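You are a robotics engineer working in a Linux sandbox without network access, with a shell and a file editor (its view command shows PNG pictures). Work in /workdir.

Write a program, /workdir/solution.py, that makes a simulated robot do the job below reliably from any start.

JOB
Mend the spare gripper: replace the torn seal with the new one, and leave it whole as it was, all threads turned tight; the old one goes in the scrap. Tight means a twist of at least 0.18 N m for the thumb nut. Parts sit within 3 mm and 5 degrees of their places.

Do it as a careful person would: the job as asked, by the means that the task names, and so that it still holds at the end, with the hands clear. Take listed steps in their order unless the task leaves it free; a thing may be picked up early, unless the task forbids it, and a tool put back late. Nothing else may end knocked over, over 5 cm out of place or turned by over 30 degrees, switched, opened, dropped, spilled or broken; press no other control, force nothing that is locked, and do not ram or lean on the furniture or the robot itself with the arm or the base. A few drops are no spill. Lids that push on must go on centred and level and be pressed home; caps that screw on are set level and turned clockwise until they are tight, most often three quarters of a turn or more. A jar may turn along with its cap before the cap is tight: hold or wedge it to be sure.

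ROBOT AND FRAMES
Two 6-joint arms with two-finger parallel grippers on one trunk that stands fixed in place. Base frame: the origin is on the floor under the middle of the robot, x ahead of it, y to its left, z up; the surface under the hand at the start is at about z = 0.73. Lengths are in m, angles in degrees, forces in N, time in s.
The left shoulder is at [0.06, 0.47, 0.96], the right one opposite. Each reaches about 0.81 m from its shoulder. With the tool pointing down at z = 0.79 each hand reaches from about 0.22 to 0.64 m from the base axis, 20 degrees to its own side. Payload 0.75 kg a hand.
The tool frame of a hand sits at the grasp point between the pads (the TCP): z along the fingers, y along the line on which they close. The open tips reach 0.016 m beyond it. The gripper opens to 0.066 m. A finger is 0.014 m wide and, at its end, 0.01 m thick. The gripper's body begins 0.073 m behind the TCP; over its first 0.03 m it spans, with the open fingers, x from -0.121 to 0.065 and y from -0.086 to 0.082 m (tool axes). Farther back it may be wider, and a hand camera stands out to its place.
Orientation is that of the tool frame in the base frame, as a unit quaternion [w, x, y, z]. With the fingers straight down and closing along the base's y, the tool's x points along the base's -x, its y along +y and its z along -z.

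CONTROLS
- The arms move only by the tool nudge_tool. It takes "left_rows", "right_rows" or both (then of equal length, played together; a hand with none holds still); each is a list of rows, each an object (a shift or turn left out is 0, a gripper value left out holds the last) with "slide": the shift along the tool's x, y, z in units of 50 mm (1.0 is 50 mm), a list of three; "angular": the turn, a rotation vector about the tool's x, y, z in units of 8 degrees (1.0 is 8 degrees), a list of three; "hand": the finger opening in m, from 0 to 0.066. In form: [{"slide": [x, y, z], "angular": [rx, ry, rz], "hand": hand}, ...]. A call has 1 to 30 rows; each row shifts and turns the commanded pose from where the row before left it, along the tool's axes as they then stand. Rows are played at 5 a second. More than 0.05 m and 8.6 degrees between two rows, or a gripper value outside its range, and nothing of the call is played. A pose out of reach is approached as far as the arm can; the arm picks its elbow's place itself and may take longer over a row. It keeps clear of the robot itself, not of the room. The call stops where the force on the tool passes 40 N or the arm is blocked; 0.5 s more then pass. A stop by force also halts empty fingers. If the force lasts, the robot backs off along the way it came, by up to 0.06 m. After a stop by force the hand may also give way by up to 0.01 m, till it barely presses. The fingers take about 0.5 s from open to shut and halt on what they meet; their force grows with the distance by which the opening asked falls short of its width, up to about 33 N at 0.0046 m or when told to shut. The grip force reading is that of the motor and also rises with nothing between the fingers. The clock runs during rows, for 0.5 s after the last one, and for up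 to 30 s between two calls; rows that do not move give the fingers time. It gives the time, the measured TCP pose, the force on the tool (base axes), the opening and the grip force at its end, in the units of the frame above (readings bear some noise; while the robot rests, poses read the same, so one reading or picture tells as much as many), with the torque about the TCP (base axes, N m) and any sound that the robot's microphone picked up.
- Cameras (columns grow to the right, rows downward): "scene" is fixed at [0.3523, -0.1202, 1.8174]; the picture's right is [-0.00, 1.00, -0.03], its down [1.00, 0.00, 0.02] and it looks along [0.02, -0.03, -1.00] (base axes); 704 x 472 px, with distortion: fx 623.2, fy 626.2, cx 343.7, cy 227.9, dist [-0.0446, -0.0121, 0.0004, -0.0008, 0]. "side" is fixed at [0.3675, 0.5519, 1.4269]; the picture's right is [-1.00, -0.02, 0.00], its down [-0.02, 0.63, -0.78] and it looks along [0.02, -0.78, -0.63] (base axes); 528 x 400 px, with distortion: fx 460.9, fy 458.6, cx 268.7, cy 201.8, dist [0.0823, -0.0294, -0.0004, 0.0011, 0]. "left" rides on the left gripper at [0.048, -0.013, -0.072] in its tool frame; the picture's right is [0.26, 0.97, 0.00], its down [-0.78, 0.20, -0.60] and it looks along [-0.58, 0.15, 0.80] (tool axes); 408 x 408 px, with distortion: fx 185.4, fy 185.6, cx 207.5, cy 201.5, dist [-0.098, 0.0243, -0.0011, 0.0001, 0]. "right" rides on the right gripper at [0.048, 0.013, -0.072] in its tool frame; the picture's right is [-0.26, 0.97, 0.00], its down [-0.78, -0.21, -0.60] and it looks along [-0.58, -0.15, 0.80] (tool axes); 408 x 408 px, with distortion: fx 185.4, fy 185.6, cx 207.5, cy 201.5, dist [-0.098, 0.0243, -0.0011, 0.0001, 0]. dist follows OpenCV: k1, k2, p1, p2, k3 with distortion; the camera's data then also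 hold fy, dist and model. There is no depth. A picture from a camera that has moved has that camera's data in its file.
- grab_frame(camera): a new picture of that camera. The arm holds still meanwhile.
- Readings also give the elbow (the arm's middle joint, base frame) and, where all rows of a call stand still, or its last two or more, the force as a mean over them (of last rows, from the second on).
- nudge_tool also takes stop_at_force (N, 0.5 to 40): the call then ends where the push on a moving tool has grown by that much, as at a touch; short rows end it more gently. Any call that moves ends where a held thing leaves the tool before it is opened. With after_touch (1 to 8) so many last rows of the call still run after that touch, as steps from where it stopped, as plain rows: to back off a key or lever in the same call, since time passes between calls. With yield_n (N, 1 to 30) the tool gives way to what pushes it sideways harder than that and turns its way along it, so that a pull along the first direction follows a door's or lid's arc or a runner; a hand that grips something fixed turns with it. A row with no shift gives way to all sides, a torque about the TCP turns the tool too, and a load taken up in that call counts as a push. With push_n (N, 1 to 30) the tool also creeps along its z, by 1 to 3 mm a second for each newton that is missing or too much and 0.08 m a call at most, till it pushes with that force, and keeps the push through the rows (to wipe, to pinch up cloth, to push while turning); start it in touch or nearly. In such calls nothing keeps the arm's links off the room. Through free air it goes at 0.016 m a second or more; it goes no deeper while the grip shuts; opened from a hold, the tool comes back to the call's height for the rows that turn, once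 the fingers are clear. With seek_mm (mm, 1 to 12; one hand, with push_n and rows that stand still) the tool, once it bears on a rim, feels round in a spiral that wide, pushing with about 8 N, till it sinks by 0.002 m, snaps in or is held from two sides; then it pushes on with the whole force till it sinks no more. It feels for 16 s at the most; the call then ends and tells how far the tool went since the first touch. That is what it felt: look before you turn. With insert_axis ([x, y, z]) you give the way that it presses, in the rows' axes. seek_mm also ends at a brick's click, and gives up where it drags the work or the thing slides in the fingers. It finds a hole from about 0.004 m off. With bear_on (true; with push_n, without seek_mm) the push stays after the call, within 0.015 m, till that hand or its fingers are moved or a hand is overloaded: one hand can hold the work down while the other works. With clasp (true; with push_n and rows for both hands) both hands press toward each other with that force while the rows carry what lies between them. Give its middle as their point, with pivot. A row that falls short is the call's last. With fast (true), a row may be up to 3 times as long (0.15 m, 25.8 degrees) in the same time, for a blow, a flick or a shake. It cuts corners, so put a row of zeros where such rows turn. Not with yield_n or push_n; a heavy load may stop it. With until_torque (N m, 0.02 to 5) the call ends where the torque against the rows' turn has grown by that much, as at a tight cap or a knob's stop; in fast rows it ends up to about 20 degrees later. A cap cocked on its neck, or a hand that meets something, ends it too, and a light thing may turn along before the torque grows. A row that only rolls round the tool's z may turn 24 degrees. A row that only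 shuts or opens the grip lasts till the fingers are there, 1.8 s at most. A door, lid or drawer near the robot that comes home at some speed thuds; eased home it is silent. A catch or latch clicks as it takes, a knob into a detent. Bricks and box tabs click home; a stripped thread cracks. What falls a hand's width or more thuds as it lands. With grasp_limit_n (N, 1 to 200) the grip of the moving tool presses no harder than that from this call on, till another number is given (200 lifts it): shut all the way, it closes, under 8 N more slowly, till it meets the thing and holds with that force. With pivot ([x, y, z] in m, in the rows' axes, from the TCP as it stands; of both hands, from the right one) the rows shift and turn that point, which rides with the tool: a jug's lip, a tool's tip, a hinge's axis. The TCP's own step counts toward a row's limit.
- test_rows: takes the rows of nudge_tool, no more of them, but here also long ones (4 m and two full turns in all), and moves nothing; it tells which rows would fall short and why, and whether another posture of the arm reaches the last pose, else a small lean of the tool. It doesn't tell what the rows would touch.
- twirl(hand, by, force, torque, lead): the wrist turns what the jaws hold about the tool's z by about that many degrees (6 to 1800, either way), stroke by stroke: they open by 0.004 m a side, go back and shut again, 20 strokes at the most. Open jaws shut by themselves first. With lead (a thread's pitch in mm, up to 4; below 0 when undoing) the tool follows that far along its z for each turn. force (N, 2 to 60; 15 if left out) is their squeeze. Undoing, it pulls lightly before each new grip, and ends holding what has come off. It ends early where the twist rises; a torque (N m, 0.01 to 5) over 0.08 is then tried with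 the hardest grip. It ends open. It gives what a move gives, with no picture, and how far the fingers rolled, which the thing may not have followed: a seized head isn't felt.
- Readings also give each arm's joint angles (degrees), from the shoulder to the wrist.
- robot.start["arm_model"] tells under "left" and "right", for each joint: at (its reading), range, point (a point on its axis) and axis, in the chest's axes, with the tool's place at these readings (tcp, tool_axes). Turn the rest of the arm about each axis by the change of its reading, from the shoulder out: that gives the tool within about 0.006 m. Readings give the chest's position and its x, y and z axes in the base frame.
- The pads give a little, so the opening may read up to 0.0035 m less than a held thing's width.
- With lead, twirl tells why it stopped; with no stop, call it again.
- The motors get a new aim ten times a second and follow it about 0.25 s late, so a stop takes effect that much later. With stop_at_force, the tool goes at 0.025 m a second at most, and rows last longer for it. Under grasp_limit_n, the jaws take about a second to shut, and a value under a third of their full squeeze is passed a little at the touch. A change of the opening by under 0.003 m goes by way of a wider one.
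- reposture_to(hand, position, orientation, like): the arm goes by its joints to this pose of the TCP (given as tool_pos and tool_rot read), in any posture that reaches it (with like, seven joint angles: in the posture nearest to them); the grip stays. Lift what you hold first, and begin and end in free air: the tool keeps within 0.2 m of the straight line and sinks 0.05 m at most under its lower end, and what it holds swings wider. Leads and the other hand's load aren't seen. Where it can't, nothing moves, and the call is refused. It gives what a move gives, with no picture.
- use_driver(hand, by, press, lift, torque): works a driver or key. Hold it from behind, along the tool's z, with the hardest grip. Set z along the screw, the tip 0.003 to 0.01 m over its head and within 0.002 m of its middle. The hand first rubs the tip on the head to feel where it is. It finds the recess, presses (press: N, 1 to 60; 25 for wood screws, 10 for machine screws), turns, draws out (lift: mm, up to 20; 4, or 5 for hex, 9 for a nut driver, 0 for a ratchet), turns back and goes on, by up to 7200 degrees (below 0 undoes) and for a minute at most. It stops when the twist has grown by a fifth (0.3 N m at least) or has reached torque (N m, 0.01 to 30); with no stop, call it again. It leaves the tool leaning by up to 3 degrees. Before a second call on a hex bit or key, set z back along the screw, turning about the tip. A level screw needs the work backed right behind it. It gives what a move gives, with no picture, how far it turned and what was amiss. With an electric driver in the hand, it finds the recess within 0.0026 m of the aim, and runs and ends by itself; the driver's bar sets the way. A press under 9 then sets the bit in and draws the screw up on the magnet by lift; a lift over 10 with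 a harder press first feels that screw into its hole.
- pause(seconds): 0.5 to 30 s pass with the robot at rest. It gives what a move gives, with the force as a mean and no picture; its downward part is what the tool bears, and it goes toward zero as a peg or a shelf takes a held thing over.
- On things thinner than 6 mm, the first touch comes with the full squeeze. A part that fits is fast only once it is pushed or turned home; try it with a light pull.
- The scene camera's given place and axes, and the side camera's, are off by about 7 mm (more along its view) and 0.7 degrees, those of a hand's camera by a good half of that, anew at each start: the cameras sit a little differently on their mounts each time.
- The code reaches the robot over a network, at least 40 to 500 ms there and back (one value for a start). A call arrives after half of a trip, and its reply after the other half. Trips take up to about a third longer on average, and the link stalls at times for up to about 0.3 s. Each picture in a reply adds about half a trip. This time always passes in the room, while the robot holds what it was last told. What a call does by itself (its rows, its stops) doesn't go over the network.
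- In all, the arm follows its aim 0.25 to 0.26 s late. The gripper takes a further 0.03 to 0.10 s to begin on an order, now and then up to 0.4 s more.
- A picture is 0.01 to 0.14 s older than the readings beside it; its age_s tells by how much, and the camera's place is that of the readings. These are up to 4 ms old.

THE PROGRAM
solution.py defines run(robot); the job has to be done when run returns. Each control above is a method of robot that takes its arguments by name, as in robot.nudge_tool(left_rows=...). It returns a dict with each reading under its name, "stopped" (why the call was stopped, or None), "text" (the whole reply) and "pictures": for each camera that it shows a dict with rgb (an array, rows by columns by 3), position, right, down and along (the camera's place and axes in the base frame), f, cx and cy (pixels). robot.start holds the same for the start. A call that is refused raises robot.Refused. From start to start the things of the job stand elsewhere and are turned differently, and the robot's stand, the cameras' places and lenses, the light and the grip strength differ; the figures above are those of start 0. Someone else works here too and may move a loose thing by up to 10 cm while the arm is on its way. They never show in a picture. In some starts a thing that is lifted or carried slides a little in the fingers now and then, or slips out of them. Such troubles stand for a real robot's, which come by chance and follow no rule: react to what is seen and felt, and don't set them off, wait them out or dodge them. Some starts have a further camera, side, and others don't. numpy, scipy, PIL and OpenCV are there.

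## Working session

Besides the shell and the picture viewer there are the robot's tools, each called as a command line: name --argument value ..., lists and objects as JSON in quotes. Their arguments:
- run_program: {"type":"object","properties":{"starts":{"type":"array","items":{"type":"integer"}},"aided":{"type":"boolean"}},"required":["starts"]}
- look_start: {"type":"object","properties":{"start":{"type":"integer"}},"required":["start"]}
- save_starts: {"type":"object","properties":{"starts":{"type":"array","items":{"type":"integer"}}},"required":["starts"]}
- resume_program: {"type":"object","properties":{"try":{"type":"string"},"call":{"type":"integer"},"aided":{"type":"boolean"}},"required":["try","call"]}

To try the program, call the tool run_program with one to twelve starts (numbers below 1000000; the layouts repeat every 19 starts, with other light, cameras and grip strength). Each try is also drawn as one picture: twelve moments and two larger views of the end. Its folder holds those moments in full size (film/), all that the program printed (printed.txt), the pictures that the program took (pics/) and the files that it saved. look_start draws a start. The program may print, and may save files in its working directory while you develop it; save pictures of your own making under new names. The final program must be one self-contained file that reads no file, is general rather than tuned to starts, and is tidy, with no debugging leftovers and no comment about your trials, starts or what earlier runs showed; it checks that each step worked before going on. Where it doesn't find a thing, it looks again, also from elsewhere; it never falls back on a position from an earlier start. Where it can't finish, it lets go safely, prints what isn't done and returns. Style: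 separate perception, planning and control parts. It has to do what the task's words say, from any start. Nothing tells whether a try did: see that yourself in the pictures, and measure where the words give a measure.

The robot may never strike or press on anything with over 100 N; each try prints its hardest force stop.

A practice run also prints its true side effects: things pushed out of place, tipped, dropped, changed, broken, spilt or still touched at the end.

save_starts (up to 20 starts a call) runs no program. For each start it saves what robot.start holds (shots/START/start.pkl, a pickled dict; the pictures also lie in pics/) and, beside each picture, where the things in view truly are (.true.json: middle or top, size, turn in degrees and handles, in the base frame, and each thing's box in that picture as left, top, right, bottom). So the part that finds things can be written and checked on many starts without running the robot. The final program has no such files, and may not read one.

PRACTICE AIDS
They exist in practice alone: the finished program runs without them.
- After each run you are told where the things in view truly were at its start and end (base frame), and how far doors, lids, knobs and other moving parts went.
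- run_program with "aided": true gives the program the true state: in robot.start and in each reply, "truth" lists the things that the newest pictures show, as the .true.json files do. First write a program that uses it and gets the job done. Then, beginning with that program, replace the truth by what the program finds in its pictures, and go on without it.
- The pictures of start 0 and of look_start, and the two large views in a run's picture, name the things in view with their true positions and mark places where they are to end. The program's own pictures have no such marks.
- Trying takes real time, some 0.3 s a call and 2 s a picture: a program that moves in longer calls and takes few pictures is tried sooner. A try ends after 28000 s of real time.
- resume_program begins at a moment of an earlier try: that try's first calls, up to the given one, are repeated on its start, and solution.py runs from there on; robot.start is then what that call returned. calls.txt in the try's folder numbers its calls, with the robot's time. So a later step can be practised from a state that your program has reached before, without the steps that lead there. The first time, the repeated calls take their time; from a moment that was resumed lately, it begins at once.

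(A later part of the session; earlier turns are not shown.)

```bash
cd /workdir; for s in 0 1 2 4 5 8; do echo "== $s"; grep -E ">>>| push |  ! " runs/050_start$s/dev.txt | grep -v -E "snap|pop" | cut -c1-210; done
```

```text
== 0
 108  246   ! stopped in row 8 (right hand): the held thing left the tool; the commanded pose is now the measured one None
 108  246 >>> set-up trouble the thumb nut slipped out of the jaws
 112  251 >>> CASE 0 aim -44 84 nut [([-198.0, -23.0, 10.0], 0)] tray [([504.0, -400.0, 15.0], 0, -90.0)]
 114  256 >>> RESULT ok 5s
 125  284 >>> CASE 1 aim 44 84 nut [([37.0, 77.0, 18.0], 90)] tray [([505.0, -395.0, 15.0], 0, -89.0)]
 127  289  push right Claw (538.1 -306.0 13.7 yaw 62 tilt 90) (547.4 -312.1 41.0 yaw -0 lean 12) (498.6 -360.9 41.0 yaw -0 lean 12) 1.3s
 136  312  push right Claw (554.3 -314.8 13.7 yaw -118 tilt 90) (546.0 -310.0 39.3 yaw 0 lean 0) (497.2 -358.8 39.3 yaw 0 lean 0) 1.0s
 143  333  push right Claw (540.0 -305.8 8.6 yaw 53 tilt 51) (545.0 -309.2 41.7 yaw 0 lean 0) (496.2 -358.0 41.7 yaw 0 lean 0) 1.3s
 152  363  push right Claw (538.1 -307.5 13.7 yaw 64 tilt 90) (544.3 -311.9 40.6 yaw 0 lean 12) (495.5 -360.7 40.6 yaw 0 lean 12) 1.2s
 161  391  push right Claw (556.7 -316.6 13.7 yaw -128 tilt 90) (549.3 -310.5 39.3 yaw 0 lean 0) (500.5 -359.3 39.3 yaw 0 lean 0) 1.2s
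 169  417  push right Claw (538.0 -305.2 13.7 yaw 65 tilt 90) (547.6 -310.8 41.0 yaw -0 lean 12) (498.8 -359.6 41.0 yaw -0 lean 12) 1.1s
 180  448  push right Claw (538.4 -305.5 13.7 yaw 65 tilt 90) (548.0 -309.7 39.3 yaw 0 lean 0) (499.2 -358.5 39.3 yaw 0 lean 0) 1.2s
 191  481  push right Claw (554.1 -319.6 13.7 yaw -114 tilt 90) (545.5 -315.5 39.3 yaw 0 lean 0) (496.7 -364.3 39.3 yaw 0 lean 0) 1.5s
 204  531 >>> trying again: the thumb nut is not where it was
 207  539  push right Claw (554.1 -316.2 13.7 yaw -104 tilt 90) (544.9 -313.8 39.3 yaw 0 lean 0) (498.1 -340.8 39.3 yaw 0 lean 0) 1.8s
 215  567  push right Claw (554.7 -313.2 13.7 yaw -68 tilt 90) (546.0 -317.0 39.3 yaw 0 lean 0) (499.2 -344.0 39.3 yaw 0 lean 0) 2.1s
 217  579 >>> trying again: the thumb nut is not where it was
 219  583  push right Claw (536.1 -314.0 13.7 yaw 65 tilt 90) (545.7 -318.3 39.3 yaw 0 lean 0) (498.9 -345.3 39.3 yaw 0 lean 0) 2.4s
 239  643 >>> RESULT ok 359s
 250  671 >>> CASE 2 aim -44 -83 nut [([1.0, -81.0, 14.0], 180)] tray [([507.0, -395.0, 15.0], 0, -89.0)]
 263  707 >>> RESULT ok 36s
 290  764 >>> CASE 3 aim 44 80 nut [([44.0, 70.0, 18.0], 90)] tray [([508.0, -395.0, 15.0], 0, -89.0)]
 292  768  push right Claw (549.4 -305.2 13.7 yaw -0 tilt 90) (549.8 -315.2 39.3 yaw 0 lean 0) (501.0 -364.0 39.3 yaw 0 lean 0) 1.1s
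 303  804  push right Claw (547.8 -304.2 13.7 yaw 1 tilt 90) (548.4 -314.2 39.3 yaw 0 lean 0) (499.6 -363.0 39.3 yaw 0 lean 0) 1.0s
 314  838  push right Claw (541.8 -304.0 13.7 yaw 2 tilt 90) (542.6 -313.9 39.3 yaw 0 lean 0) (504.5 -352.1 39.3 yaw 0 lean 0) 1.5s
 325  871  push right Claw (543.3 -306.8 13.7 yaw 5 tilt 90) (544.7 -316.7 39.3 yaw 0 lean 0) (506.5 -354.9 39.3 yaw 0 lean 0) 1.5s
 336  915 >>> trying again: the thumb nut lies otherwise than planned
 348  949 >>> RESULT ok 186s
 371  998 >>> CASE 4 aim -44 80 nut [([-43.0, 79.0, 14.0], 0)] tray [([508.0, -403.0, 15.0], 0, -90.0)]
 373 1002  push right Claw (465.9 -315.3 1.6 yaw 0 tilt 0) (467.8 -316.0 34.2 yaw -0 lean 12) (516.6 -364.8 34.2 yaw -0 lean 12) 1.1s
 382 1025  push right Claw (464.8 -315.0 1.6 yaw -0 tilt 0) (466.6 -315.7 34.2 yaw -0 lean 12) (515.4 -364.5 34.2 yaw -0 lean 12) 1.1s
 389 1046  push right Claw (464.8 -313.7 1.6 yaw 0 tilt 0) (466.7 -314.4 34.2 yaw -0 lean 12) (515.4 -363.2 34.2 yaw -0 lean 12) 1.0s
 399 1078  push right Claw (464.0 -315.9 1.6 yaw 0 tilt 0) (465.8 -316.6 34.2 yaw -0 lean 12) (514.6 -365.4 34.2 yaw -0 lean 12) 1.0s
 406 1102  push right Claw (470.5 -314.9 -1.9 yaw 0 tilt 0) (471.0 -314.9 28.6 yaw 0 lean 0) (519.8 -363.7 28.6 yaw 0 lean 0) 1.1s
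 417 1132  push right Claw (470.2 -316.9 1.6 yaw -0 tilt 0) (472.1 -317.6 34.2 yaw -0 lean 12) (520.9 -366.4 34.2 yaw -0 lean 12) 1.0s
 425 1158  push right Claw (472.7 -307.8 4.7 yaw -41 tilt 27) (474.4 -310.3 38.5 yaw -90 lean 0) (523.2 -359.1 38.5 yaw -90 lean 0) 0.9s
 433 1186  push right Claw (471.4 -311.8 1.6 yaw 0 tilt 0) (470.9 -311.8 32.1 yaw 180 lean 0) (519.7 -360.6 32.1 yaw 180 lean 0) 0.9s
 444 1224  push right Claw (477.2 -322.4 1.4 yaw -144 tilt 28) (478.9 -324.1 35.2 yaw 0 lean 0) (527.7 -372.9 35.2 yaw 0 lean 0) 1.2s
 456 1262  push right Claw (471.3 -314.1 1.6 yaw -0 tilt 0) (475.1 -314.1 33.2 yaw -0 lean 12) (523.9 -362.9 33.2 yaw -0 lean 12) 1.1s
 463 1287  push right Claw (471.0 -314.7 1.6 yaw 0 tilt 0) (474.8 -314.7 33.2 yaw -0 lean 12) (523.6 -363.5 33.2 yaw -0 lean 12) 1.3s
 472 1318  push right Claw (469.5 -315.7 1.6 yaw -0 tilt 0) (473.3 -315.7 33.2 yaw -0 lean 12) (522.1 -364.4 33.2 yaw -0 lean 12) 1.0s
 479 1343  push right Claw (472.7 -315.2 1.6 yaw -0 tilt 0) (473.2 -316.6 33.8 yaw -0 lean 12) (522.0 -365.4 33.8 yaw -0 lean 12) 1.0s
 498 1398  push right Claw (473.0 -314.3 1.6 yaw -0 tilt 0) (474.9 -315.0 34.2 yaw -0 lean 12) (523.7 -363.8 34.2 yaw -0 lean 12) 1.0s
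 504 1418 >>> RESULT FAILED the thumb nut could not be brought to the table [([518.0, -363.0, 12.0], 0, 45.0), ([414.0, -193.0, 139.0], 0, -90.0)]
== 1
 103  267 >>> CASE 0 aim 44 39 nut [([18.0, 1.0, 14.0], 0)] tray [([504.0, -400.0, 15.0], 0, -90.0)]
 118  305 >>> RESULT ok 38s
 131  336 >>> CASE 1 aim 44 -76 nut [([-38.0, -13.0, 18.0], 90)] tray [([504.0, -400.0, 15.0], 0, -90.0)]
 135  354 >>> trying again: the thumb nut lies otherwise than planned
 141  373 >>> trying again: the jaws did not close well on the thumb nut
 146  391 >>> trying again: the thumb nut is not where it was
 161  442 >>> RESULT ok 106s
 186  502 >>> CASE 2 aim -21 -77 nut [([-19.0, -75.0, 14.0], 0)] tray [([503.0, -402.0, 15.0], 0, -90.0)]
 201  541 >>> RESULT ok 39s
 215  573 >>> CASE 3 aim 44 46 nut [([28.0, 44.0, 18.0], 90)] tray [([504.0, -403.0, 15.0], 0, -90.0)]
 224  604   ! stopped in row 13 (right hand): the held thing left the tool; the commanded pose is now the measured one None
 224  604 >>> trying again: the thumb nut slipped out of the jaws
 240  653 >>> RESULT ok 80s
 242  658 >>> righting the thumb nut is not where it was
 258  700 >>> CASE 4 aim -44 80 nut [([-40.0, 77.0, 18.0], 90)] tray [([505.0, -392.0, 15.0], 0, -89.0)]
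 260  705  push right Claw (460.0 -313.9 13.8 yaw 44 tilt 90) (467.4 -321.1 39.3 yaw 0 lean 0) (516.2 -369.9 39.3 yaw 0 lean 0) 1.4s
 269  731  push right Claw (508.9 -357.9 13.8 yaw 45 tilt 90) (516.5 -365.0 39.3 yaw 0 lean 0) (565.3 -413.8 39.3 yaw 0 lean 0) 1.6s
 278  756  push right Claw (563.8 -397.6 13.8 yaw 42 tilt 90) (571.0 -405.1 39.3 yaw 0 lean 0) (619.8 -453.9 39.3 yaw 0 lean 0) 1.4s
 289  793  push right Claw (613.4 -439.6 13.8 yaw 43 tilt 90) (619.9 -446.7 42.9 yaw 0 lean 22) (609.8 -484.4 42.9 yaw 0 lean 22) 1.4s
 302  836  push right Claw (613.1 -470.4 13.8 yaw 87 tilt 90) (622.8 -470.7 42.9 yaw 0 lean 22) (622.8 -539.7 42.9 yaw 0 lean 22) 1.0s
 311  864  push right Claw (616.2 -487.5 13.8 yaw 82 tilt 90) (626.6 -487.5 41.1 yaw 0 lean 12) (626.6 -526.5 41.1 yaw 0 lean 12) 1.8s
 320  890  push right Pusher (627.9 -500.0 17.6 yaw -0 tilt 180) (651.0 -469.0 23.2 yaw 75 lean 20) (640.9 -506.7 23.2 yaw 75 lean 20) 1.3s
 341  963 >>> trying again: the thumb nut is not where it was
 346  980 >>> RESULT ok 280s
 359 1021 >>> righting the thumb nut is not where it was
 374 1065 >>> righting the thumb nut is not where it was
 383 1090 >>> righting the jaws did not close well on the thumb nut
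 387 1100 >>> righting the thumb nut is not where it was
 399 1130 >>> righting the jaws did not close well on the thumb nut
 403 1142 >>> righting the thumb nut is not where it was
 407 1156 >>> set-up trouble the thumb nut is not where it was
 409 1156 >>> CASE 5 aim 44 79 nut [([-190.0, 230.0, 14.0], 180)] tray [([522.0, -389.0, 15.0], 0, -86.0)]
 411 1161 >>> RESULT ok 5s
 418 1184   ! stopped in row 6 (right hand): the force on the tool passed its limit at 41 N (the readings are from after the stop); the commanded pose is now the measured one None
 418 1184 >>> righting the jaws met something on their way to the thumb nut
 425 1201   ! stopped in row 6 (right hand): the force on the tool passed its limit at 48 N (the readings are from after the stop); the commanded pose is now the measured one None
 425 1201 >>> righting the jaws met something on their way to the thumb nut
 427 1210 >>> righting the thumb nut is not where it was
 458 1302 >>> righting the thumb nut is not where it was
 470 1333 >>> righting the jaws did not close well on the thumb nut
== 2
 107  271 >>> CASE 0 aim -44 -86 nut [([-37.0, -93.0, 17.0], 90)] tray [([454.0, -451.0, 15.0], 0, -90.0)]
 109  276  push right Claw (419.9 -533.2 15.1 yaw 120 tilt 90) (428.5 -527.6 40.7 yaw 90 lean 0) (463.0 -467.9 40.7 yaw 90 lean 0) 1.2s
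 118  304  push right Claw (419.5 -533.5 15.1 yaw 120 tilt 90) (428.1 -528.0 40.7 yaw 90 lean 0) (462.6 -468.3 40.7 yaw 90 lean 0) 1.2s
 127  333  push right Claw (424.1 -534.8 15.1 yaw 124 tilt 90) (432.3 -528.6 40.7 yaw 90 lean 0) (466.8 -468.9 40.7 yaw 90 lean 0) 1.0s
 138  369  push right Claw (458.6 -483.9 15.1 yaw 125 tilt 90) (466.8 -477.8 40.7 yaw 90 lean 0) (501.3 -418.0 40.7 yaw 90 lean 0) 1.5s
 148  403  push right Claw (461.2 -483.2 15.1 yaw 132 tilt 90) (469.1 -476.5 40.7 yaw 0 lean 0) (503.6 -416.8 40.7 yaw 0 lean 0) 1.5s
 157  430  push right Claw (461.4 -483.5 15.1 yaw 130 tilt 90) (469.6 -477.1 40.7 yaw 0 lean 0) (504.1 -417.4 40.7 yaw 0 lean 0) 1.3s
 170  483 >>> trying again: the thumb nut lies otherwise than planned
 170  483  push right Claw (502.2 -422.0 22.6 yaw 7 tilt 155) (503.1 -428.3 42.8 yaw 90 lean 22) (530.1 -381.6 42.8 yaw 90 lean 22) 1.3s
 172  488 >>> trying again: the thumb nut is not where it was
 178  506  push right Claw (497.5 -430.8 15.1 yaw 128 tilt 90) (505.4 -424.2 40.7 yaw 90 lean 0) (532.4 -377.5 40.7 yaw 90 lean 0) 2.0s
 191  552  push right Claw (500.1 -430.5 15.1 yaw 131 tilt 90) (507.6 -423.4 40.7 yaw 90 lean 0) (534.6 -376.6 40.7 yaw 90 lean 0) 1.7s
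 200  581  push right Claw (528.5 -389.8 15.1 yaw 131 tilt 90) (535.5 -383.2 40.7 yaw 180 lean 0) (507.9 -355.6 40.7 yaw 180 lean 0) 2.6s
 210  618  push right Claw (530.6 -389.8 15.1 yaw 127 tilt 90) (538.3 -383.3 40.7 yaw 120 lean 0) (511.3 -336.6 40.7 yaw 120 lean 0) 3.0s
 218  653  push right Claw (530.8 -390.9 15.1 yaw 131 tilt 90) (537.9 -384.3 40.7 yaw 180 lean 0) (503.4 -324.6 40.7 yaw 180 lean 0) 2.2s
 245  740  push right Claw (531.7 -390.4 15.1 yaw 132 tilt 90) (538.6 -383.7 40.7 yaw 180 lean 0) (511.0 -356.1 40.7 yaw 180 lean 0) 2.6s
 254  769 >>> RESULT FAILED the thumb nut could not be brought to the table [([530.0, -380.0, 16.0], 90, -51.0), ([364.0, -243.0, 139.0], 0, -90.0)]
== 4
 104  263 >>> CASE 0 aim -44 -23 nut [([25.0, 48.0, 17.0], 90)] tray [([504.0, -400.0, 15.0], 0, -90.0)]
 108  290 >>> trying again: the thumb nut is not where it was
 121  327 >>> RESULT ok 64s
 144  383 >>> CASE 1 aim 44 -78 nut [([44.0, -91.0, 13.0], 0)] tray [([505.0, -400.0, 15.0], 0, -90.0)]
 146  388  push right Claw (543.0 -487.1 2.3 yaw -0 tilt 0) (544.9 -482.3 35.0 yaw 0 lean 12) (496.1 -433.6 35.0 yaw 0 lean 12) 1.1s
 155  413  push right Claw (541.5 -487.2 2.3 yaw 0 tilt 0) (542.0 -483.2 32.8 yaw 0 lean 0) (493.2 -434.4 32.8 yaw 0 lean 0) 1.1s
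 164  438  push right Claw (543.4 -485.5 2.3 yaw -0 tilt 0) (543.9 -481.5 32.8 yaw 0 lean 0) (495.1 -432.8 32.8 yaw 0 lean 0) 1.2s
 175  474  push right Claw (543.9 -485.6 2.3 yaw 0 tilt 0) (543.9 -481.8 33.9 yaw 90 lean 12) (495.2 -433.0 33.9 yaw 90 lean 12) 0.9s
 185  507  push right Claw (551.7 -486.7 6.6 yaw -99 tilt 38) (551.2 -486.5 40.5 yaw 0 lean 0) (502.4 -437.7 40.5 yaw 0 lean 0) 1.3s
 193  535  push right Claw (546.5 -483.6 2.3 yaw 0 tilt 0) (546.5 -483.1 32.8 yaw 90 lean 0) (497.7 -434.3 32.8 yaw 90 lean 0) 1.2s
 202  566  push NONE 3.0s
 202  566 >>> trying again: there is no way to take the thumb nut
 206  584  push right Claw (547.4 -484.7 2.3 yaw -0 tilt 0) (547.4 -485.2 32.8 yaw -90 lean 0) (498.6 -436.4 32.8 yaw -90 lean 0) 1.1s
 221  632  push right Claw (548.5 -484.8 2.3 yaw 0 tilt 0) (548.5 -481.0 33.9 yaw 90 lean 12) (499.7 -432.2 33.9 yaw 90 lean 12) 1.0s
 232  668  push right Claw (549.4 -484.2 2.3 yaw 0 tilt 0) (549.4 -483.7 32.8 yaw 90 lean 0) (500.7 -435.0 32.8 yaw 90 lean 0) 1.0s
 241  698  push right Claw (551.4 -484.9 2.3 yaw -0 tilt 0) (552.2 -483.0 35.0 yaw 90 lean 12) (503.4 -434.2 35.0 yaw 90 lean 12) 1.1s
 250  726  push right Claw (552.1 -485.2 2.3 yaw -0 tilt 0) (552.1 -484.7 32.8 yaw 90 lean 0) (503.3 -435.9 32.8 yaw 90 lean 0) 1.0s
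 261  763  push right Claw (552.5 -485.6 2.3 yaw 0 tilt 0) (553.2 -483.7 35.0 yaw 90 lean 12) (504.4 -434.9 35.0 yaw 90 lean 12) 1.0s
 270  794  push right Claw (552.0 -483.7 2.3 yaw 0 tilt 0) (552.0 -483.2 32.8 yaw 90 lean 0) (503.2 -434.4 32.8 yaw 90 lean 0) 1.0s
 278  822 >>> RESULT FAILED the thumb nut could not be brought to the table [([554.0, -485.0, 12.0], 0, -40.0), ([414.0, -193.0, 139.0], 0, -90.0)]
== 5
 101  238 >>> CASE 0 aim -8 -87 nut [([-27.0, -71.0, 15.0], 180)] tray [([504.0, -400.0, 15.0], 0, -90.0)]
 115  278 >>> RESULT ok 40s
 139  333 >>> CASE 1 aim 44 -80 nut [([41.0, -105.0, 15.0], 0)] tray [([506.0, -409.0, 15.0], 0, -90.0)]
 141  337  push right Claw (554.2 -489.5 0.6 yaw -0 tilt 0) (550.2 -485.7 32.2 yaw 90 lean 12) (501.4 -436.9 32.2 yaw 90 lean 12) 1.2s
 150  363  push right Claw (556.1 -490.3 0.6 yaw -0 tilt 0) (552.1 -486.5 32.2 yaw 90 lean 12) (503.3 -437.7 32.2 yaw 90 lean 12) 1.1s
 159  390  push right Claw (558.9 -491.0 0.6 yaw -0 tilt 0) (556.8 -486.3 33.3 yaw 0 lean 12) (508.0 -437.5 33.3 yaw 0 lean 12) 1.1s
 170  422  push right Claw (555.9 -491.0 0.6 yaw -0 tilt 0) (551.9 -487.2 32.2 yaw 90 lean 12) (503.1 -438.4 32.2 yaw 90 lean 12) 1.1s
 180  454  push right Claw (563.5 -492.6 4.7 yaw -94 tilt 35) (559.7 -494.0 40.4 yaw -0 lean 12) (510.9 -445.2 40.4 yaw -0 lean 12) 1.2s
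 187  477  push right Claw (562.1 -489.0 3.9 yaw -68 tilt 28) (565.4 -488.4 41.1 yaw -0 lean 22) (516.6 -439.6 41.1 yaw -0 lean 22) 0.8s
 194  502  push right Claw (558.7 -490.3 0.6 yaw -0 tilt 0) (558.9 -490.6 34.7 yaw 90 lean 22) (510.1 -441.8 34.7 yaw 90 lean 22) 1.1s
 205  537  push right Claw (521.4 -452.3 0.6 yaw -0 tilt 0) (523.3 -449.0 33.3 yaw -0 lean 12) (474.5 -400.2 33.3 yaw -0 lean 12) 1.8s
 220  589  push right Claw (477.9 -403.1 0.6 yaw -0 tilt 0) (478.4 -403.1 31.1 yaw 0 lean 0) (429.6 -354.3 31.1 yaw 0 lean 0) 1.0s
 231  623  push right Claw (476.9 -404.3 0.6 yaw -0 tilt 0) (477.4 -404.3 31.1 yaw 0 lean 0) (428.6 -355.5 31.1 yaw 0 lean 0) 1.0s
 240  651  push right Claw (482.3 -405.9 0.6 yaw -0 tilt 0) (482.8 -405.9 31.1 yaw 0 lean 0) (434.0 -357.1 31.1 yaw 0 lean 0) 1.0s
 262  706 >>> RESULT ok 373s
 274  731 >>> CASE 2 aim -44 40 nut [([-34.0, 48.0, 15.0], 180)] tray [([435.0, -327.0, 15.0], 0, -88.0)]
 276  734  push right Claw (403.8 -267.9 16.6 yaw 0 tilt 180) (403.2 -270.4 33.1 yaw -120 lean 12) (445.2 -343.1 33.1 yaw -120 lean 12) 1.0s
 299  809 >>> RESULT ok 78s
 338  896 >>> CASE 3 aim -44 -6 nut [([-44.0, -10.0, 15.0], 0)] tray [([436.0, -327.0, 15.0], 0, -87.0)]
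 351  925 >>> RESULT ok 29s
 362  952 >>> CASE 4 aim 44 -2 nut [([39.0, -17.0, 15.0], 0)] tray [([437.0, -327.0, 15.0], 0, -88.0)]
 378  982 >>> RESULT ok 30s
 391 1011 >>> CASE 5 aim 44 -79 nut [([15.0, -49.0, 15.0], 180)] tray [([438.0, -327.0, 15.0], 0, -87.0)]
 406 1050 >>> RESULT ok 39s
== 8
  96  248   ! stopped in row 17 (right hand): the held thing left the tool; the commanded pose is now the measured one None
  96  248 >>> set-up trouble the thumb nut slipped out of the jaws
 100  252 >>> CASE 0 aim -44 49 nut [([-102.0, -61.0, 11.0], 0)] tray [([389.0, -281.0, 15.0], 0, -21.0)]
 102  256 >>> RESULT ok 4s
 104  264 >>> set-up trouble the thumb nut is not where it was
 108  269 >>> CASE 1 aim -12 -78 nut [([-106.0, 15.0, 11.0], 0)] tray [([389.0, -281.0, 15.0], 0, -21.0)]
 110  275 >>> RESULT ok 6s
 123  303 >>> CASE 2 aim -44 -88 nut [([-44.0, -73.0, 15.0], 0)] tray [([389.0, -281.0, 15.0], 0, -21.0)]
 125  307  push right Claw (445.9 -343.7 0.8 yaw -0 tilt 0) (447.6 -343.3 33.5 yaw 60 lean 12) (409.9 -333.2 33.5 yaw 60 lean 12) 1.6s
 134  332  push right Claw (422.4 -335.2 0.8 yaw -0 tilt 0) (423.8 -333.3 33.1 yaw -120 lean 12) (386.1 -323.2 33.1 yaw -120 lean 12) 1.4s
 143  361  push right Claw (424.0 -336.1 0.8 yaw 0 tilt 0) (425.4 -334.2 33.1 yaw -120 lean 12) (387.7 -324.1 33.1 yaw -120 lean 12) 1.4s
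 154  397  push right Claw (423.6 -336.7 0.8 yaw 0 tilt 0) (424.9 -334.9 33.1 yaw -120 lean 12) (387.3 -324.8 33.1 yaw -120 lean 12) 1.7s
 163  426  push right Claw (431.4 -336.2 4.7 yaw -81 tilt 34) (431.4 -336.6 38.7 yaw -120 lean 0) (404.4 -289.8 38.7 yaw -120 lean 0) 2.7s
 170  455  push right Claw (424.7 -334.1 0.8 yaw -0 tilt 0) (426.1 -332.2 33.1 yaw -120 lean 12) (388.4 -322.1 33.1 yaw -120 lean 12) 1.5s
 181  491  push right Claw (423.8 -335.1 0.8 yaw -0 tilt 0) (425.2 -333.2 33.1 yaw -120 lean 12) (387.5 -323.1 33.1 yaw -120 lean 12) 1.5s
 190  521  push right Claw (429.1 -336.9 4.3 yaw -88 tilt 30) (430.6 -337.3 38.2 yaw -90 lean 0) (416.7 -285.2 38.2 yaw -90 lean 0) 3.5s
 197  550  push right Claw (433.3 -328.6 9.2 yaw -48 tilt 59) (427.2 -334.5 41.4 yaw -90 lean 0) (400.2 -287.7 41.4 yaw -90 lean 0) 4.2s
 199  565 >>> trying again: the thumb nut is not where it was
 201  570  push right Claw (434.2 -328.0 4.8 yaw -47 tilt 35) (433.6 -330.5 40.7 yaw -120 lean 12) (406.6 -283.7 40.7 yaw -120 lean 12) 3.6s
 209  603  push right Claw (423.8 -338.4 0.8 yaw -0 tilt 0) (425.2 -336.6 33.1 yaw -120 lean 12) (387.6 -326.5 33.1 yaw -120 lean 12) 1.7s
 219  638  push right Claw (429.1 -338.3 0.8 yaw -0 tilt 0) (430.9 -339.0 33.5 yaw -0 lean 12) (393.3 -328.9 33.5 yaw -0 lean 12) 1.5s
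 228  666  push right Claw (406.2 -331.3 0.8 yaw -0 tilt 0) (407.3 -329.0 35.6 yaw -120 lean 32) (369.6 -318.9 35.6 yaw -120 lean 32) 1.3s
 246  718  push right Claw (408.9 -331.9 4.7 yaw -99 tilt 34) (409.5 -331.7 38.7 yaw 30 lean 0) (371.4 -293.5 38.7 yaw 30 lean 0) 3.0s
 252  740 >>> RESULT FAILED the thumb nut could not be brought to the table [([407.0, -330.0, 12.0], 0, -146.0), ([414.0, -193.0, 139.0], 0, -90.0)]
```

```bash
cd /workdir && awk '$1>=320' runs/050_start1/dev.txt | grep -v "stand p\|scrap tray\|settle" | cut -c1-215 | head -130
```

```text
 320  890   search p67 thumb nut (True,) (627.9 -500.0 17.6 yaw 0 tilt 180) m0.92/n66 m0.91/n66 m0.91/n66 true-bel [0.13 2.05 2.39] tilt 180 3.7s
 320  890  plan NONE 0.1s
 320  890  push right Pusher (627.9 -500.0 17.6 yaw -0 tilt 180) (651.0 -469.0 23.2 yaw 75 lean 20) (640.9 -506.7 23.2 yaw 75 lean 20) 1.3s
 321  901   went right (641.4 -453.6 66.1 yaw 75 lean 20) miss [-1.99  2.03  0.58] F [-6.1  0.2 -0.5]
 322  901   locate p68 thumb nut (625.8 -500.6 17.6 yaw 0 tilt 180) m1.00/n68 m0.98/n48 [-2.1 0.6 -0.0 | 0.0 0.0 -0.0] true-bel [2.23 2.63 2.39] tilt 180
 326  917   went right (278.5 -515.3 280.6 yaw -11 lean 0) miss [ 0.46 -0.91  2.53] F [0.5 0.6 0.7]
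 327  917   search p69 thumb nut (True,) None   1.0s
 328  923   went right (575.3 -375.5 275.1 yaw 10 lean 0) miss [-2.85 -0.64 -2.96] F [-6.3 -0.6 -4. ]
 329  923   search p70 thumb nut (True,) (619.2 -524.6 17.6 yaw 0 tilt 180) m0.71/n60 m0.72/n60 m0.69/n60 true-bel [2.8  3.57 2.39] tilt 180 3.9s
 329  923  plan right  cost 0.61 from (619.2 -524.6 17.6 yaw -0 tilt 180) tool (619.2 -515.7 20.2 yaw 90 lean 35) to (500.0 -417.7 14.4 yaw 180 tilt 107) tool (500.0 -417.6 23.6 yaw 90 lean 38) 1.9s
 330  934   went right (615.0 -489.8 50.6 yaw 90 lean 35) miss [-4.22  1.39 -4.64] F [ 3.8  1.1 -0.7]
 331  934   locate p71 thumb nut (620.3 -524.4 17.6 yaw 0 tilt 180) m0.96/n68 m0.92/n49 [1.1 -0.2 -0.0 | 0.0 0.0 0.0] true-bel [1.66 3.4  2.39] tilt 180
 335  948   grip 0.0 tool (620.3 -513.9 21.0 yaw 90 lean 36) part  F [ 3.4  0.6 -1.6] w 26.8
 336  954   went right (501.5 -419.8 38.4 yaw 91 lean 38) miss [ 1.46 -1.94 -1.04] F [ 0.  -0.3 -0.4]
 338  959   let go (499.7 -417.4 12.7 yaw 180 tilt 107) F [ 3.  -0.4  0. ]
 339  960   grip 34.5 tool (499.3 -417.6 23.6 yaw 90 lean 38) part  F [ 2.8 -0.3 -1.4] w 35.0
 341  963   locate p72 thumb nut None m0.38/n74 m0.35/n54 expected (499.7 -417.7 10.4 yaw -180 tilt 90) true-bel [ 3.33 -1.31  1.62] tilt 180
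 341  963 >>> trying again: the thumb nut is not where it was
 345  980   went right (499.1 -418.5 198.4 yaw -0 lean 0) miss [-0.64 -0.81  0.34] F [-1.5  0.6  0. ]
 346  980   search p73 thumb nut (False,) (501.6 -412.6 14.1 yaw 0 tilt 180) m0.87/n67 m0.92/n47 m0.66/n45 true-bel [1.41 1.55 5.89] tilt 180 1.4s
 346  980 >>> RESULT ok 280s
 346  980  plan right  cost 0.49 from (501.6 -412.6 14.1 yaw -0 tilt 180) tool (497.2 -420.2 16.7 yaw -120 lean 35) to (456.2 -383.4 14.4 yaw 30 tilt 107) tool (456.2 -383.4 23.6 yaw -60 lean 38) 2.1s
 347  990   went right (484.1 -441.0 51.4 yaw -120 lean 35) miss [-0.76  0.48 -0.35] F [ 0.2 -0.7 -0.1]
 348  990   locate p74 thumb nut (501.8 -413.2 14.1 yaw 0 tilt 180) m1.00/n68 m0.92/n49 [0.2 0.6 0.0 | 0.0 0.0 0.0] true-bel [1.22 2.18 5.89] tilt 180
 353 1005   grip 0.0 tool (502.6 -420.8 20.9 yaw -120 lean 35) part  F [-2.2  1.2  3.5] w 27.0
 354 1011   went right (458.4 -378.7 38.9 yaw -61 lean 38) miss [4.53 0.61 2.61] F [2.3 1.2 1.5]
 356 1016   let go (455.7 -382.7 14.3 yaw 30 tilt 107) F [-1.4 -1.8  5.1]
 357 1018   grip 34.5 tool (453.3 -378.5 22.1 yaw -61 lean 38) part  F [-0.3  0.  -0.2] w 34.9
 359 1021   locate p75 thumb nut None m0.29/n74 expected (455.5 -382.4 12.0 yaw 30 tilt 90) true-bel [ 0.47 11.31 -0.01] tilt 180
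 359 1021 >>> righting the thumb nut is not where it was
 359 1021 CHECKPOINT 12
 359 1021 BRING thumb nut table
 360 1026   went right (454.2 -380.9 196.1 yaw 0 lean 1) miss [-1.37  1.45 -2.02] F [ 3.5  1.  -0.2]
 361 1026   search p76 thumb nut (False,) (459.0 -379.7 14.1 yaw 0 tilt 180) m0.85/n66 m0.89/n47 m0.66/n45 true-bel [0.97 1.67 5.89] tilt 180 1.4s
 361 1026  plan right  cost 0.48 from (459.0 -379.7 14.1 yaw -0 tilt 180) tool (456.7 -388.2 16.7 yaw -105 lean 35) to (456.2 -373.4 14.4 yaw 30 tilt 107) tool (456.2 -373.4 23.6 yaw -60 lean 38) 2.0s
 362 1036   went right (449.7 -413.1 50.3 yaw -105 lean 35) miss [-0.65 -1.23 -1.48] F [ 3.8 -1.5 -1.7]
 363 1036   locate p77 thumb nut (458.0 -379.2 14.1 yaw 0 tilt 180) m1.00/n68 m0.80/n49 [-1.0 -0.5 0.0 | 0.0 0.0 0.0] true-bel [2.   1.16 5.89] tilt 180
 368 1051   grip 0.0 tool (459.5 -386.3 20.7 yaw -105 lean 35) part  F [0.5 0.4 0.8] w 26.7
 369 1057   went right (456.3 -368.5 36.7 yaw -61 lean 38) miss [2.3  1.18 0.18] F [ 4.   2.  -2.2]
 371 1061   let go (458.2 -372.3 17.1 yaw 31 tilt 107) F [-0.5  0.9  5.3]
 372 1063   grip 34.5 tool (456.0 -368.3 25.0 yaw -60 lean 38) part  F [1.4 0.7 0.7] w 34.6
 374 1065   locate p78 thumb nut None m0.19/n74 expected (458.1 -372.0 14.8 yaw 30 tilt 90) true-bel [-1.09 13.89 -2.79] tilt 180
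 374 1065 >>> righting the thumb nut is not where it was
 374 1065 CHECKPOINT 12
 374 1065 BRING thumb nut table
 375 1070   went right (456.1 -371.4 196.2 yaw 0 lean 0) miss [-1.92  0.57 -1.91] F [ 2.5 -0.4  0.9]
 376 1070   search p79 thumb nut (False,) (460.4 -366.9 14.1 yaw 0 tilt 180) m0.85/n66 m0.96/n47 m0.62/n45 true-bel [0.6  1.92 5.89] tilt 180 1.4s
 376 1070  plan right  cost 0.48 from (460.4 -366.9 14.1 yaw -0 tilt 180) tool (460.4 -375.8 16.7 yaw -90 lean 35) to (456.2 -383.4 14.4 yaw 30 tilt 107) tool (456.2 -383.4 23.6 yaw -60 lean 38) 1.9s
 377 1079   went right (460.7 -399.1 52.5 yaw -90 lean 35) miss [0.35 1.23 0.68] F [-2.4  0.9 -1. ]
 378 1079   locate p80 thumb nut (459.0 -366.2 14.1 yaw 0 tilt 180) m0.87/n68 m0.65/n49 [-1.4 -0.7 0.0 | 0.0 0.0 0.0] true-bel [1.97 1.2  5.89] tilt 180
 383 1090   grip 0.0 tool (461.7 -375.3 21.3 yaw -90 lean 35) part  F [0.6 0.4 4.5] w 2.4
 383 1090 >>> righting the jaws did not close well on the thumb nut
 385 1094 CHECKPOINT 12
 385 1094 BRING thumb nut table
 385 1094  plan right  cost 0.48 from (459.0 -366.2 14.1 yaw 0 tilt 180) tool (463.4 -373.9 16.7 yaw -60 lean 35) to (456.2 -383.4 14.4 yaw 30 tilt 107) tool (456.2 -383.4 23.6 yaw -60 lean 38) 2.0s
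 386 1100   went right (476.3 -396.5 52.6 yaw -60 lean 35) miss [ 0.56 -1.41  0.77] F [ 1.7 -0.3 -0.7]
 387 1100   locate p81 thumb nut None m0.12/n50 m0.10/n69 expected (459.0 -366.2 14.1 yaw 0 tilt 180) true-bel [35.97 42.2   5.89] tilt 180
 387 1100 >>> righting the thumb nut is not where it was
 387 1100 CHECKPOINT 12
 387 1100 BRING thumb nut table
 388 1105   went right (459.6 -366.5 196.7 yaw -0 lean 0) miss [ 0.57 -0.35 -1.38] F [2.7 0.1 0.1]
 389 1105   search p82 thumb nut (True,) (495.6 -324.5 14.1 yaw 0 tilt 180) m0.93/n67 m0.93/n67 m0.93/n67 true-bel [-0.56  0.48  5.89] tilt 180 3.6s
 389 1105  plan right  cost 0.56 from (495.6 -324.5 14.1 yaw -0 tilt 180) tool (503.2 -328.9 16.7 yaw -30 lean 35) to (456.2 -373.4 14.4 yaw 30 tilt 107) tool (456.2 -373.4 23.6 yaw -60 lean 38) 2.2s
 390 1115   went right (526.0 -340.6 53.7 yaw -30 lean 35) miss [1.51 0.56 1.92] F [ 1.4  0.1 -1. ]
 391 1115   locate p83 thumb nut (492.9 -325.2 14.1 yaw 0 tilt 180) m0.95/n70 m0.94/n50 [-2.7 0.7 -0.0 | 0.0 0.0 0.0] true-bel [2.13 1.22 5.89] tilt 180
 399 1130   grip 0.0 tool (503.6 -329.1 21.2 yaw -30 lean 35) part  F [-3.7 -1.   3.7] w 0.0
 399 1130 >>> righting the jaws did not close well on the thumb nut
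 401 1135 CHECKPOINT 12
 401 1135 BRING thumb nut table
 401 1135  plan right  cost 0.60 from (492.9 -325.2 14.1 yaw -0 tilt 180) tool (490.5 -334.1 17.3 yaw 75 lean 35) to (436.2 -373.5 15.0 yaw 30 tilt 110) tool (436.3 -373.6 24.8 yaw 120 lean 35) 2.4s
 402 1142   went right (483.9 -355.4 50.0 yaw 75 lean 35) miss [-0.36  2.09 -1.8 ] F [-1.8  0.3 -0.4]
 403 1142   locate p84 thumb nut None m0.16/n67 expected (492.9 -325.2 14.1 yaw -0 tilt 180) true-bel [-17.87   8.22   5.89] tilt 180
 403 1142 >>> righting the thumb nut is not where it was
 403 1142 CHECKPOINT 12
 403 1142 BRING thumb nut table
 404 1148   went right (382.8 -325.9 198.7 yaw -0 lean 0) miss [-0.09 -0.64  0.62] F [-3.1 -1.2 -1.8]
 405 1148   search p85 thumb nut (True,) (469.0 -320.1 7.1 yaw 88 tilt 63) m0.52/n64 m0.52/n64 m0.52/n66 true-bel [-1.07  3.37  1.25] tilt 180 4.1s
 406 1156   went right (485.3 -319.1 70.0 yaw -2 lean 8) miss [-0.73  1.69 -0.46] F [-1.5 -0.8 -0.8]
 407 1156   locate p86 thumb nut None m0.48/n51 m0.47/n49 expected (469.0 -320.1 7.1 yaw 88 tilt 63) true-bel [-1.07  3.37  1.25] tilt 180
 407 1156 >>> set-up trouble the thumb nut is not where it was
 409 1156 >>> CASE 5 aim 44 79 nut [([-190.0, 230.0, 14.0], 180)] tray [([522.0, -389.0, 15.0], 0, -86.0)]
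 409 1156 CHECKPOINT 12
 409 1156 BRING thumb nut table
 410 1161   went right (524.6 -418.0 196.8 yaw -0 lean 0) miss [ 0.61 -2.64 -1.34] F [-0.6  0.7 -0.7]
 411 1161   search p89 thumb nut (True,) (474.9 -315.4 14.1 yaw 0 tilt 180) m1.00/n67 m1.00/n67 m1.00/n67 true-bel [ 0.12 -1.59  5.89] tilt 180 4.4s
 411 1161 >>> RESULT ok 5s
 411 1161  plan right  cost 0.60 from (474.9 -315.4 14.1 yaw -0 tilt 180) tool (477.3 -324.3 17.3 yaw 105 lean 35) to (436.2 -373.5 15.0 yaw 30 tilt 110) tool (436.3 -373.6 24.8 yaw 120 lean 35) 2.8s
 412 1174   went right (484.5 -346.7 51.1 yaw 105 lean 35) miss [ 0.94  0.93 -0.69] F [ 1.4  0.4 -1.6]
 413 1174   locate p90 thumb nut (472.3 -311.2 14.1 yaw 0 tilt 180) m0.72/n69 [-2.5 -4.2 -0.0 | 0.0 0.0 0.0] true-bel [ 2.67 -5.82  5.89] tilt 180
 418 1184   ! stopped in row 6 (right hand): the force on the tool passed its limit at 41 N (the readings are from after the stop); the commanded pose is now the measured one None
 418 1184 >>> righting the jaws met something on their way to the thumb nut
 418 1184 CHECKPOINT 12
 418 1184 BRING thumb nut table
 418 1184  plan right  cost 0.58 from (472.3 -311.2 14.1 yaw -0 tilt 180) tool (478.9 -317.7 17.3 yaw 135 lean 35) to (463.8 -386.5 15.0 yaw -150 tilt 110) tool (463.7 -386.4 24.8 yaw -60 lean 35) 3.3s
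 419 1191   went right (496.3 -334.9 48.5 yaw 135 lean 35) miss [ 0.4  -0.09 -3.25] F [ 5.1 -0.3 -0.9]
 420 1191   locate p91 thumb nut (480.2 -309.8 14.1 yaw 0 tilt 180) m0.77/n69 [7.9 -1.3 0.0 | 0.0 0.0 0.0] true-bel [ 6.78 -5.16  5.89] tilt 180
 425 1201   ! stopped in row 6 (right hand): the force on the tool passed its limit at 48 N (the readings are from after the stop); the commanded pose is now the measured one None
 425 1201 >>> righting the jaws met something on their way to the thumb nut
 425 1201 CHECKPOINT 12
 425 1201 BRING thumb nut table
 425 1201  plan right  cost 0.65 from (480.2 -309.8 14.1 yaw -0 tilt 180) tool (473.7 -316.4 17.3 yaw 45 lean 35) to (463.8 -386.5 15.0 yaw -150 tilt 110) tool (463.7 -386.4 24.8 yaw -60 lean 35) 3.6s
 426 1210   went right (455.1 -335.1 48.3 yaw 46 lean 34) miss [-1.51 -1.61 -3.48] F [ 2.  -0.7 -0.8]
 427 1210   locate p92 thumb nut None m0.13/n68 expected (480.2 -309.8 14.1 yaw -0 tilt 180) true-bel [-17.22  23.84   5.89] tilt 180
 427 1210 >>> righting the thumb nut is not where it was
 427 1210 CHECKPOINT 12
 427 1210 BRING thumb nut table
 428 1215   went right (591.4 -502.4 280.4 yaw 0 lean 0) miss [ 1.21 -2.07  2.32] F [5.9 0.  1.6]
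 429 1215   search p93 thumb nut (True,) None   1.3s
 430 1222   went right (366.8 -118.9 277.4 yaw 0 lean 0) miss [-3.45  0.39 -0.7 ] F [0.3 1.2 0.4]
 431 1222   search p94 thumb nut (True,) None m0.00/n5 m0.00/n6 m0.00/n6  1.8s
 432 1229   went right (370.2 -500.7 278.0 yaw -0 lean 0) miss [ 0.02 -0.31 -0.13] F [-2.5  0.8 -0.9]
 433 1229   search p95 thumb nut (True,) (465.0 -290.8 1.7 yaw -173 tilt 31) m0.72/n48 m0.67/n49 m0.74/n40 true-bel [-1.44  0.68  3.42] tilt 180 4.1s
 433 1229  plan right  cost 0.26 from (465.0 -290.8 1.7 yaw -173 tilt 31) tool (464.6 -287.6 20.6 yaw -83 lean 11) to (460.0 -362.1 -0.1 yaw 180 tilt 15) tool (460.0 -364.2 18.9 yaw -90 lean 27) 0.2s
 434 1238   went right (463.8 -297.9 65.3 yaw -82 lean 11) miss [-1.9  -1.23 -2.5 ] F [-0.2  0.7 -1. ]
 435 1238   locate p96 thumb nut (462.5 -295.8 1.7 yaw -172 tilt 31) m0.58/n71 m0.71/n51 [3.1 4.0 -2.4 | -0.4 0.3 0.4] true-bel [1.11 5.74 3.44] tilt 180
 438 1249   grip 0.0 tool (462.1 -292.8 21.6 yaw -82 lean 11) part  F [ 2.6  0.8 -0.9] w 26.8
 439 1253   went right (460.7 -366.2 34.0 yaw -90 lean 27) miss [ 0.65 -1.64  0.07] F [ 4.2 -0.5 -1.3]
 441 1258   let go (462.6 -361.7 1.3 yaw 180 tilt 15) F [ 0.8 -0.1  9. ]
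 442 1260   grip 34.5 tool (462.5 -364.2 21.7 yaw -90 lean 27) part  F [0.9 0.1 0.6] w 34.7
 444 1263   locate p97 thumb nut (463.7 -356.2 14.1 yaw 0 tilt 180) m1.00/n66 m1.00/n45 [1.2 3.5 13.1 | 180.0 -0.0 0.0] true-bel [1.28 2.19 5.89] tilt 180
 444 1263  plan right  cost 0.47 from (463.7 -356.2 14.1 yaw -0 tilt 180) tool (463.7 -365.0 16.7 yaw -90 lean 35) to (456.2 -373.4 14.4 yaw 30 tilt 107) tool (456.2 -373.4 23.6 yaw -60 lean 38) 2.6s
 445 1269   went right (460.8 -388.6 49.8 yaw -90 lean 35) miss [-2.9   0.93 -2.02] F [-1.3  0.6  0.3]
 446 1269   locate p98 thumb nut (463.7 -354.9 14.1 yaw 0 tilt 180) m1.00/n68 m0.92/n48 [-0.0 -1.3 0.0 | 0.0 0.0 0.0] true-bel [1.31 0.92 5.89] tilt 180
 452 1286   grip 0.0 tool (466.4 -362.5 21.1 yaw -90 lean 35) part  F [ 1.3 -0.3  1.3] w 27.2
 453 1292   went right (457.9 -364.2 49.1 yaw -59 lean 38) miss [ 3.93  5.27 11.49] F [-4.2 -0.6 16.3]
 455 1297   let go (456.9 -377.1 10.1 yaw 30 tilt 107) F [1.5 0.1 4.1]
 456 1299   grip 34.5 tool (454.9 -373.3 19.6 yaw -63 lean 38) part  F [0.5 0.4 1. ] w 35.1
 458 1302   locate p99 thumb nut None m0.16/n73 expected (456.7 -376.8 7.7 yaw 28 tilt 90) true-bel [-0.53  8.82  4.29] tilt 180
 458 1302 >>> righting the thumb nut is not where it was
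 460 1307 CHECKPOINT 12
```

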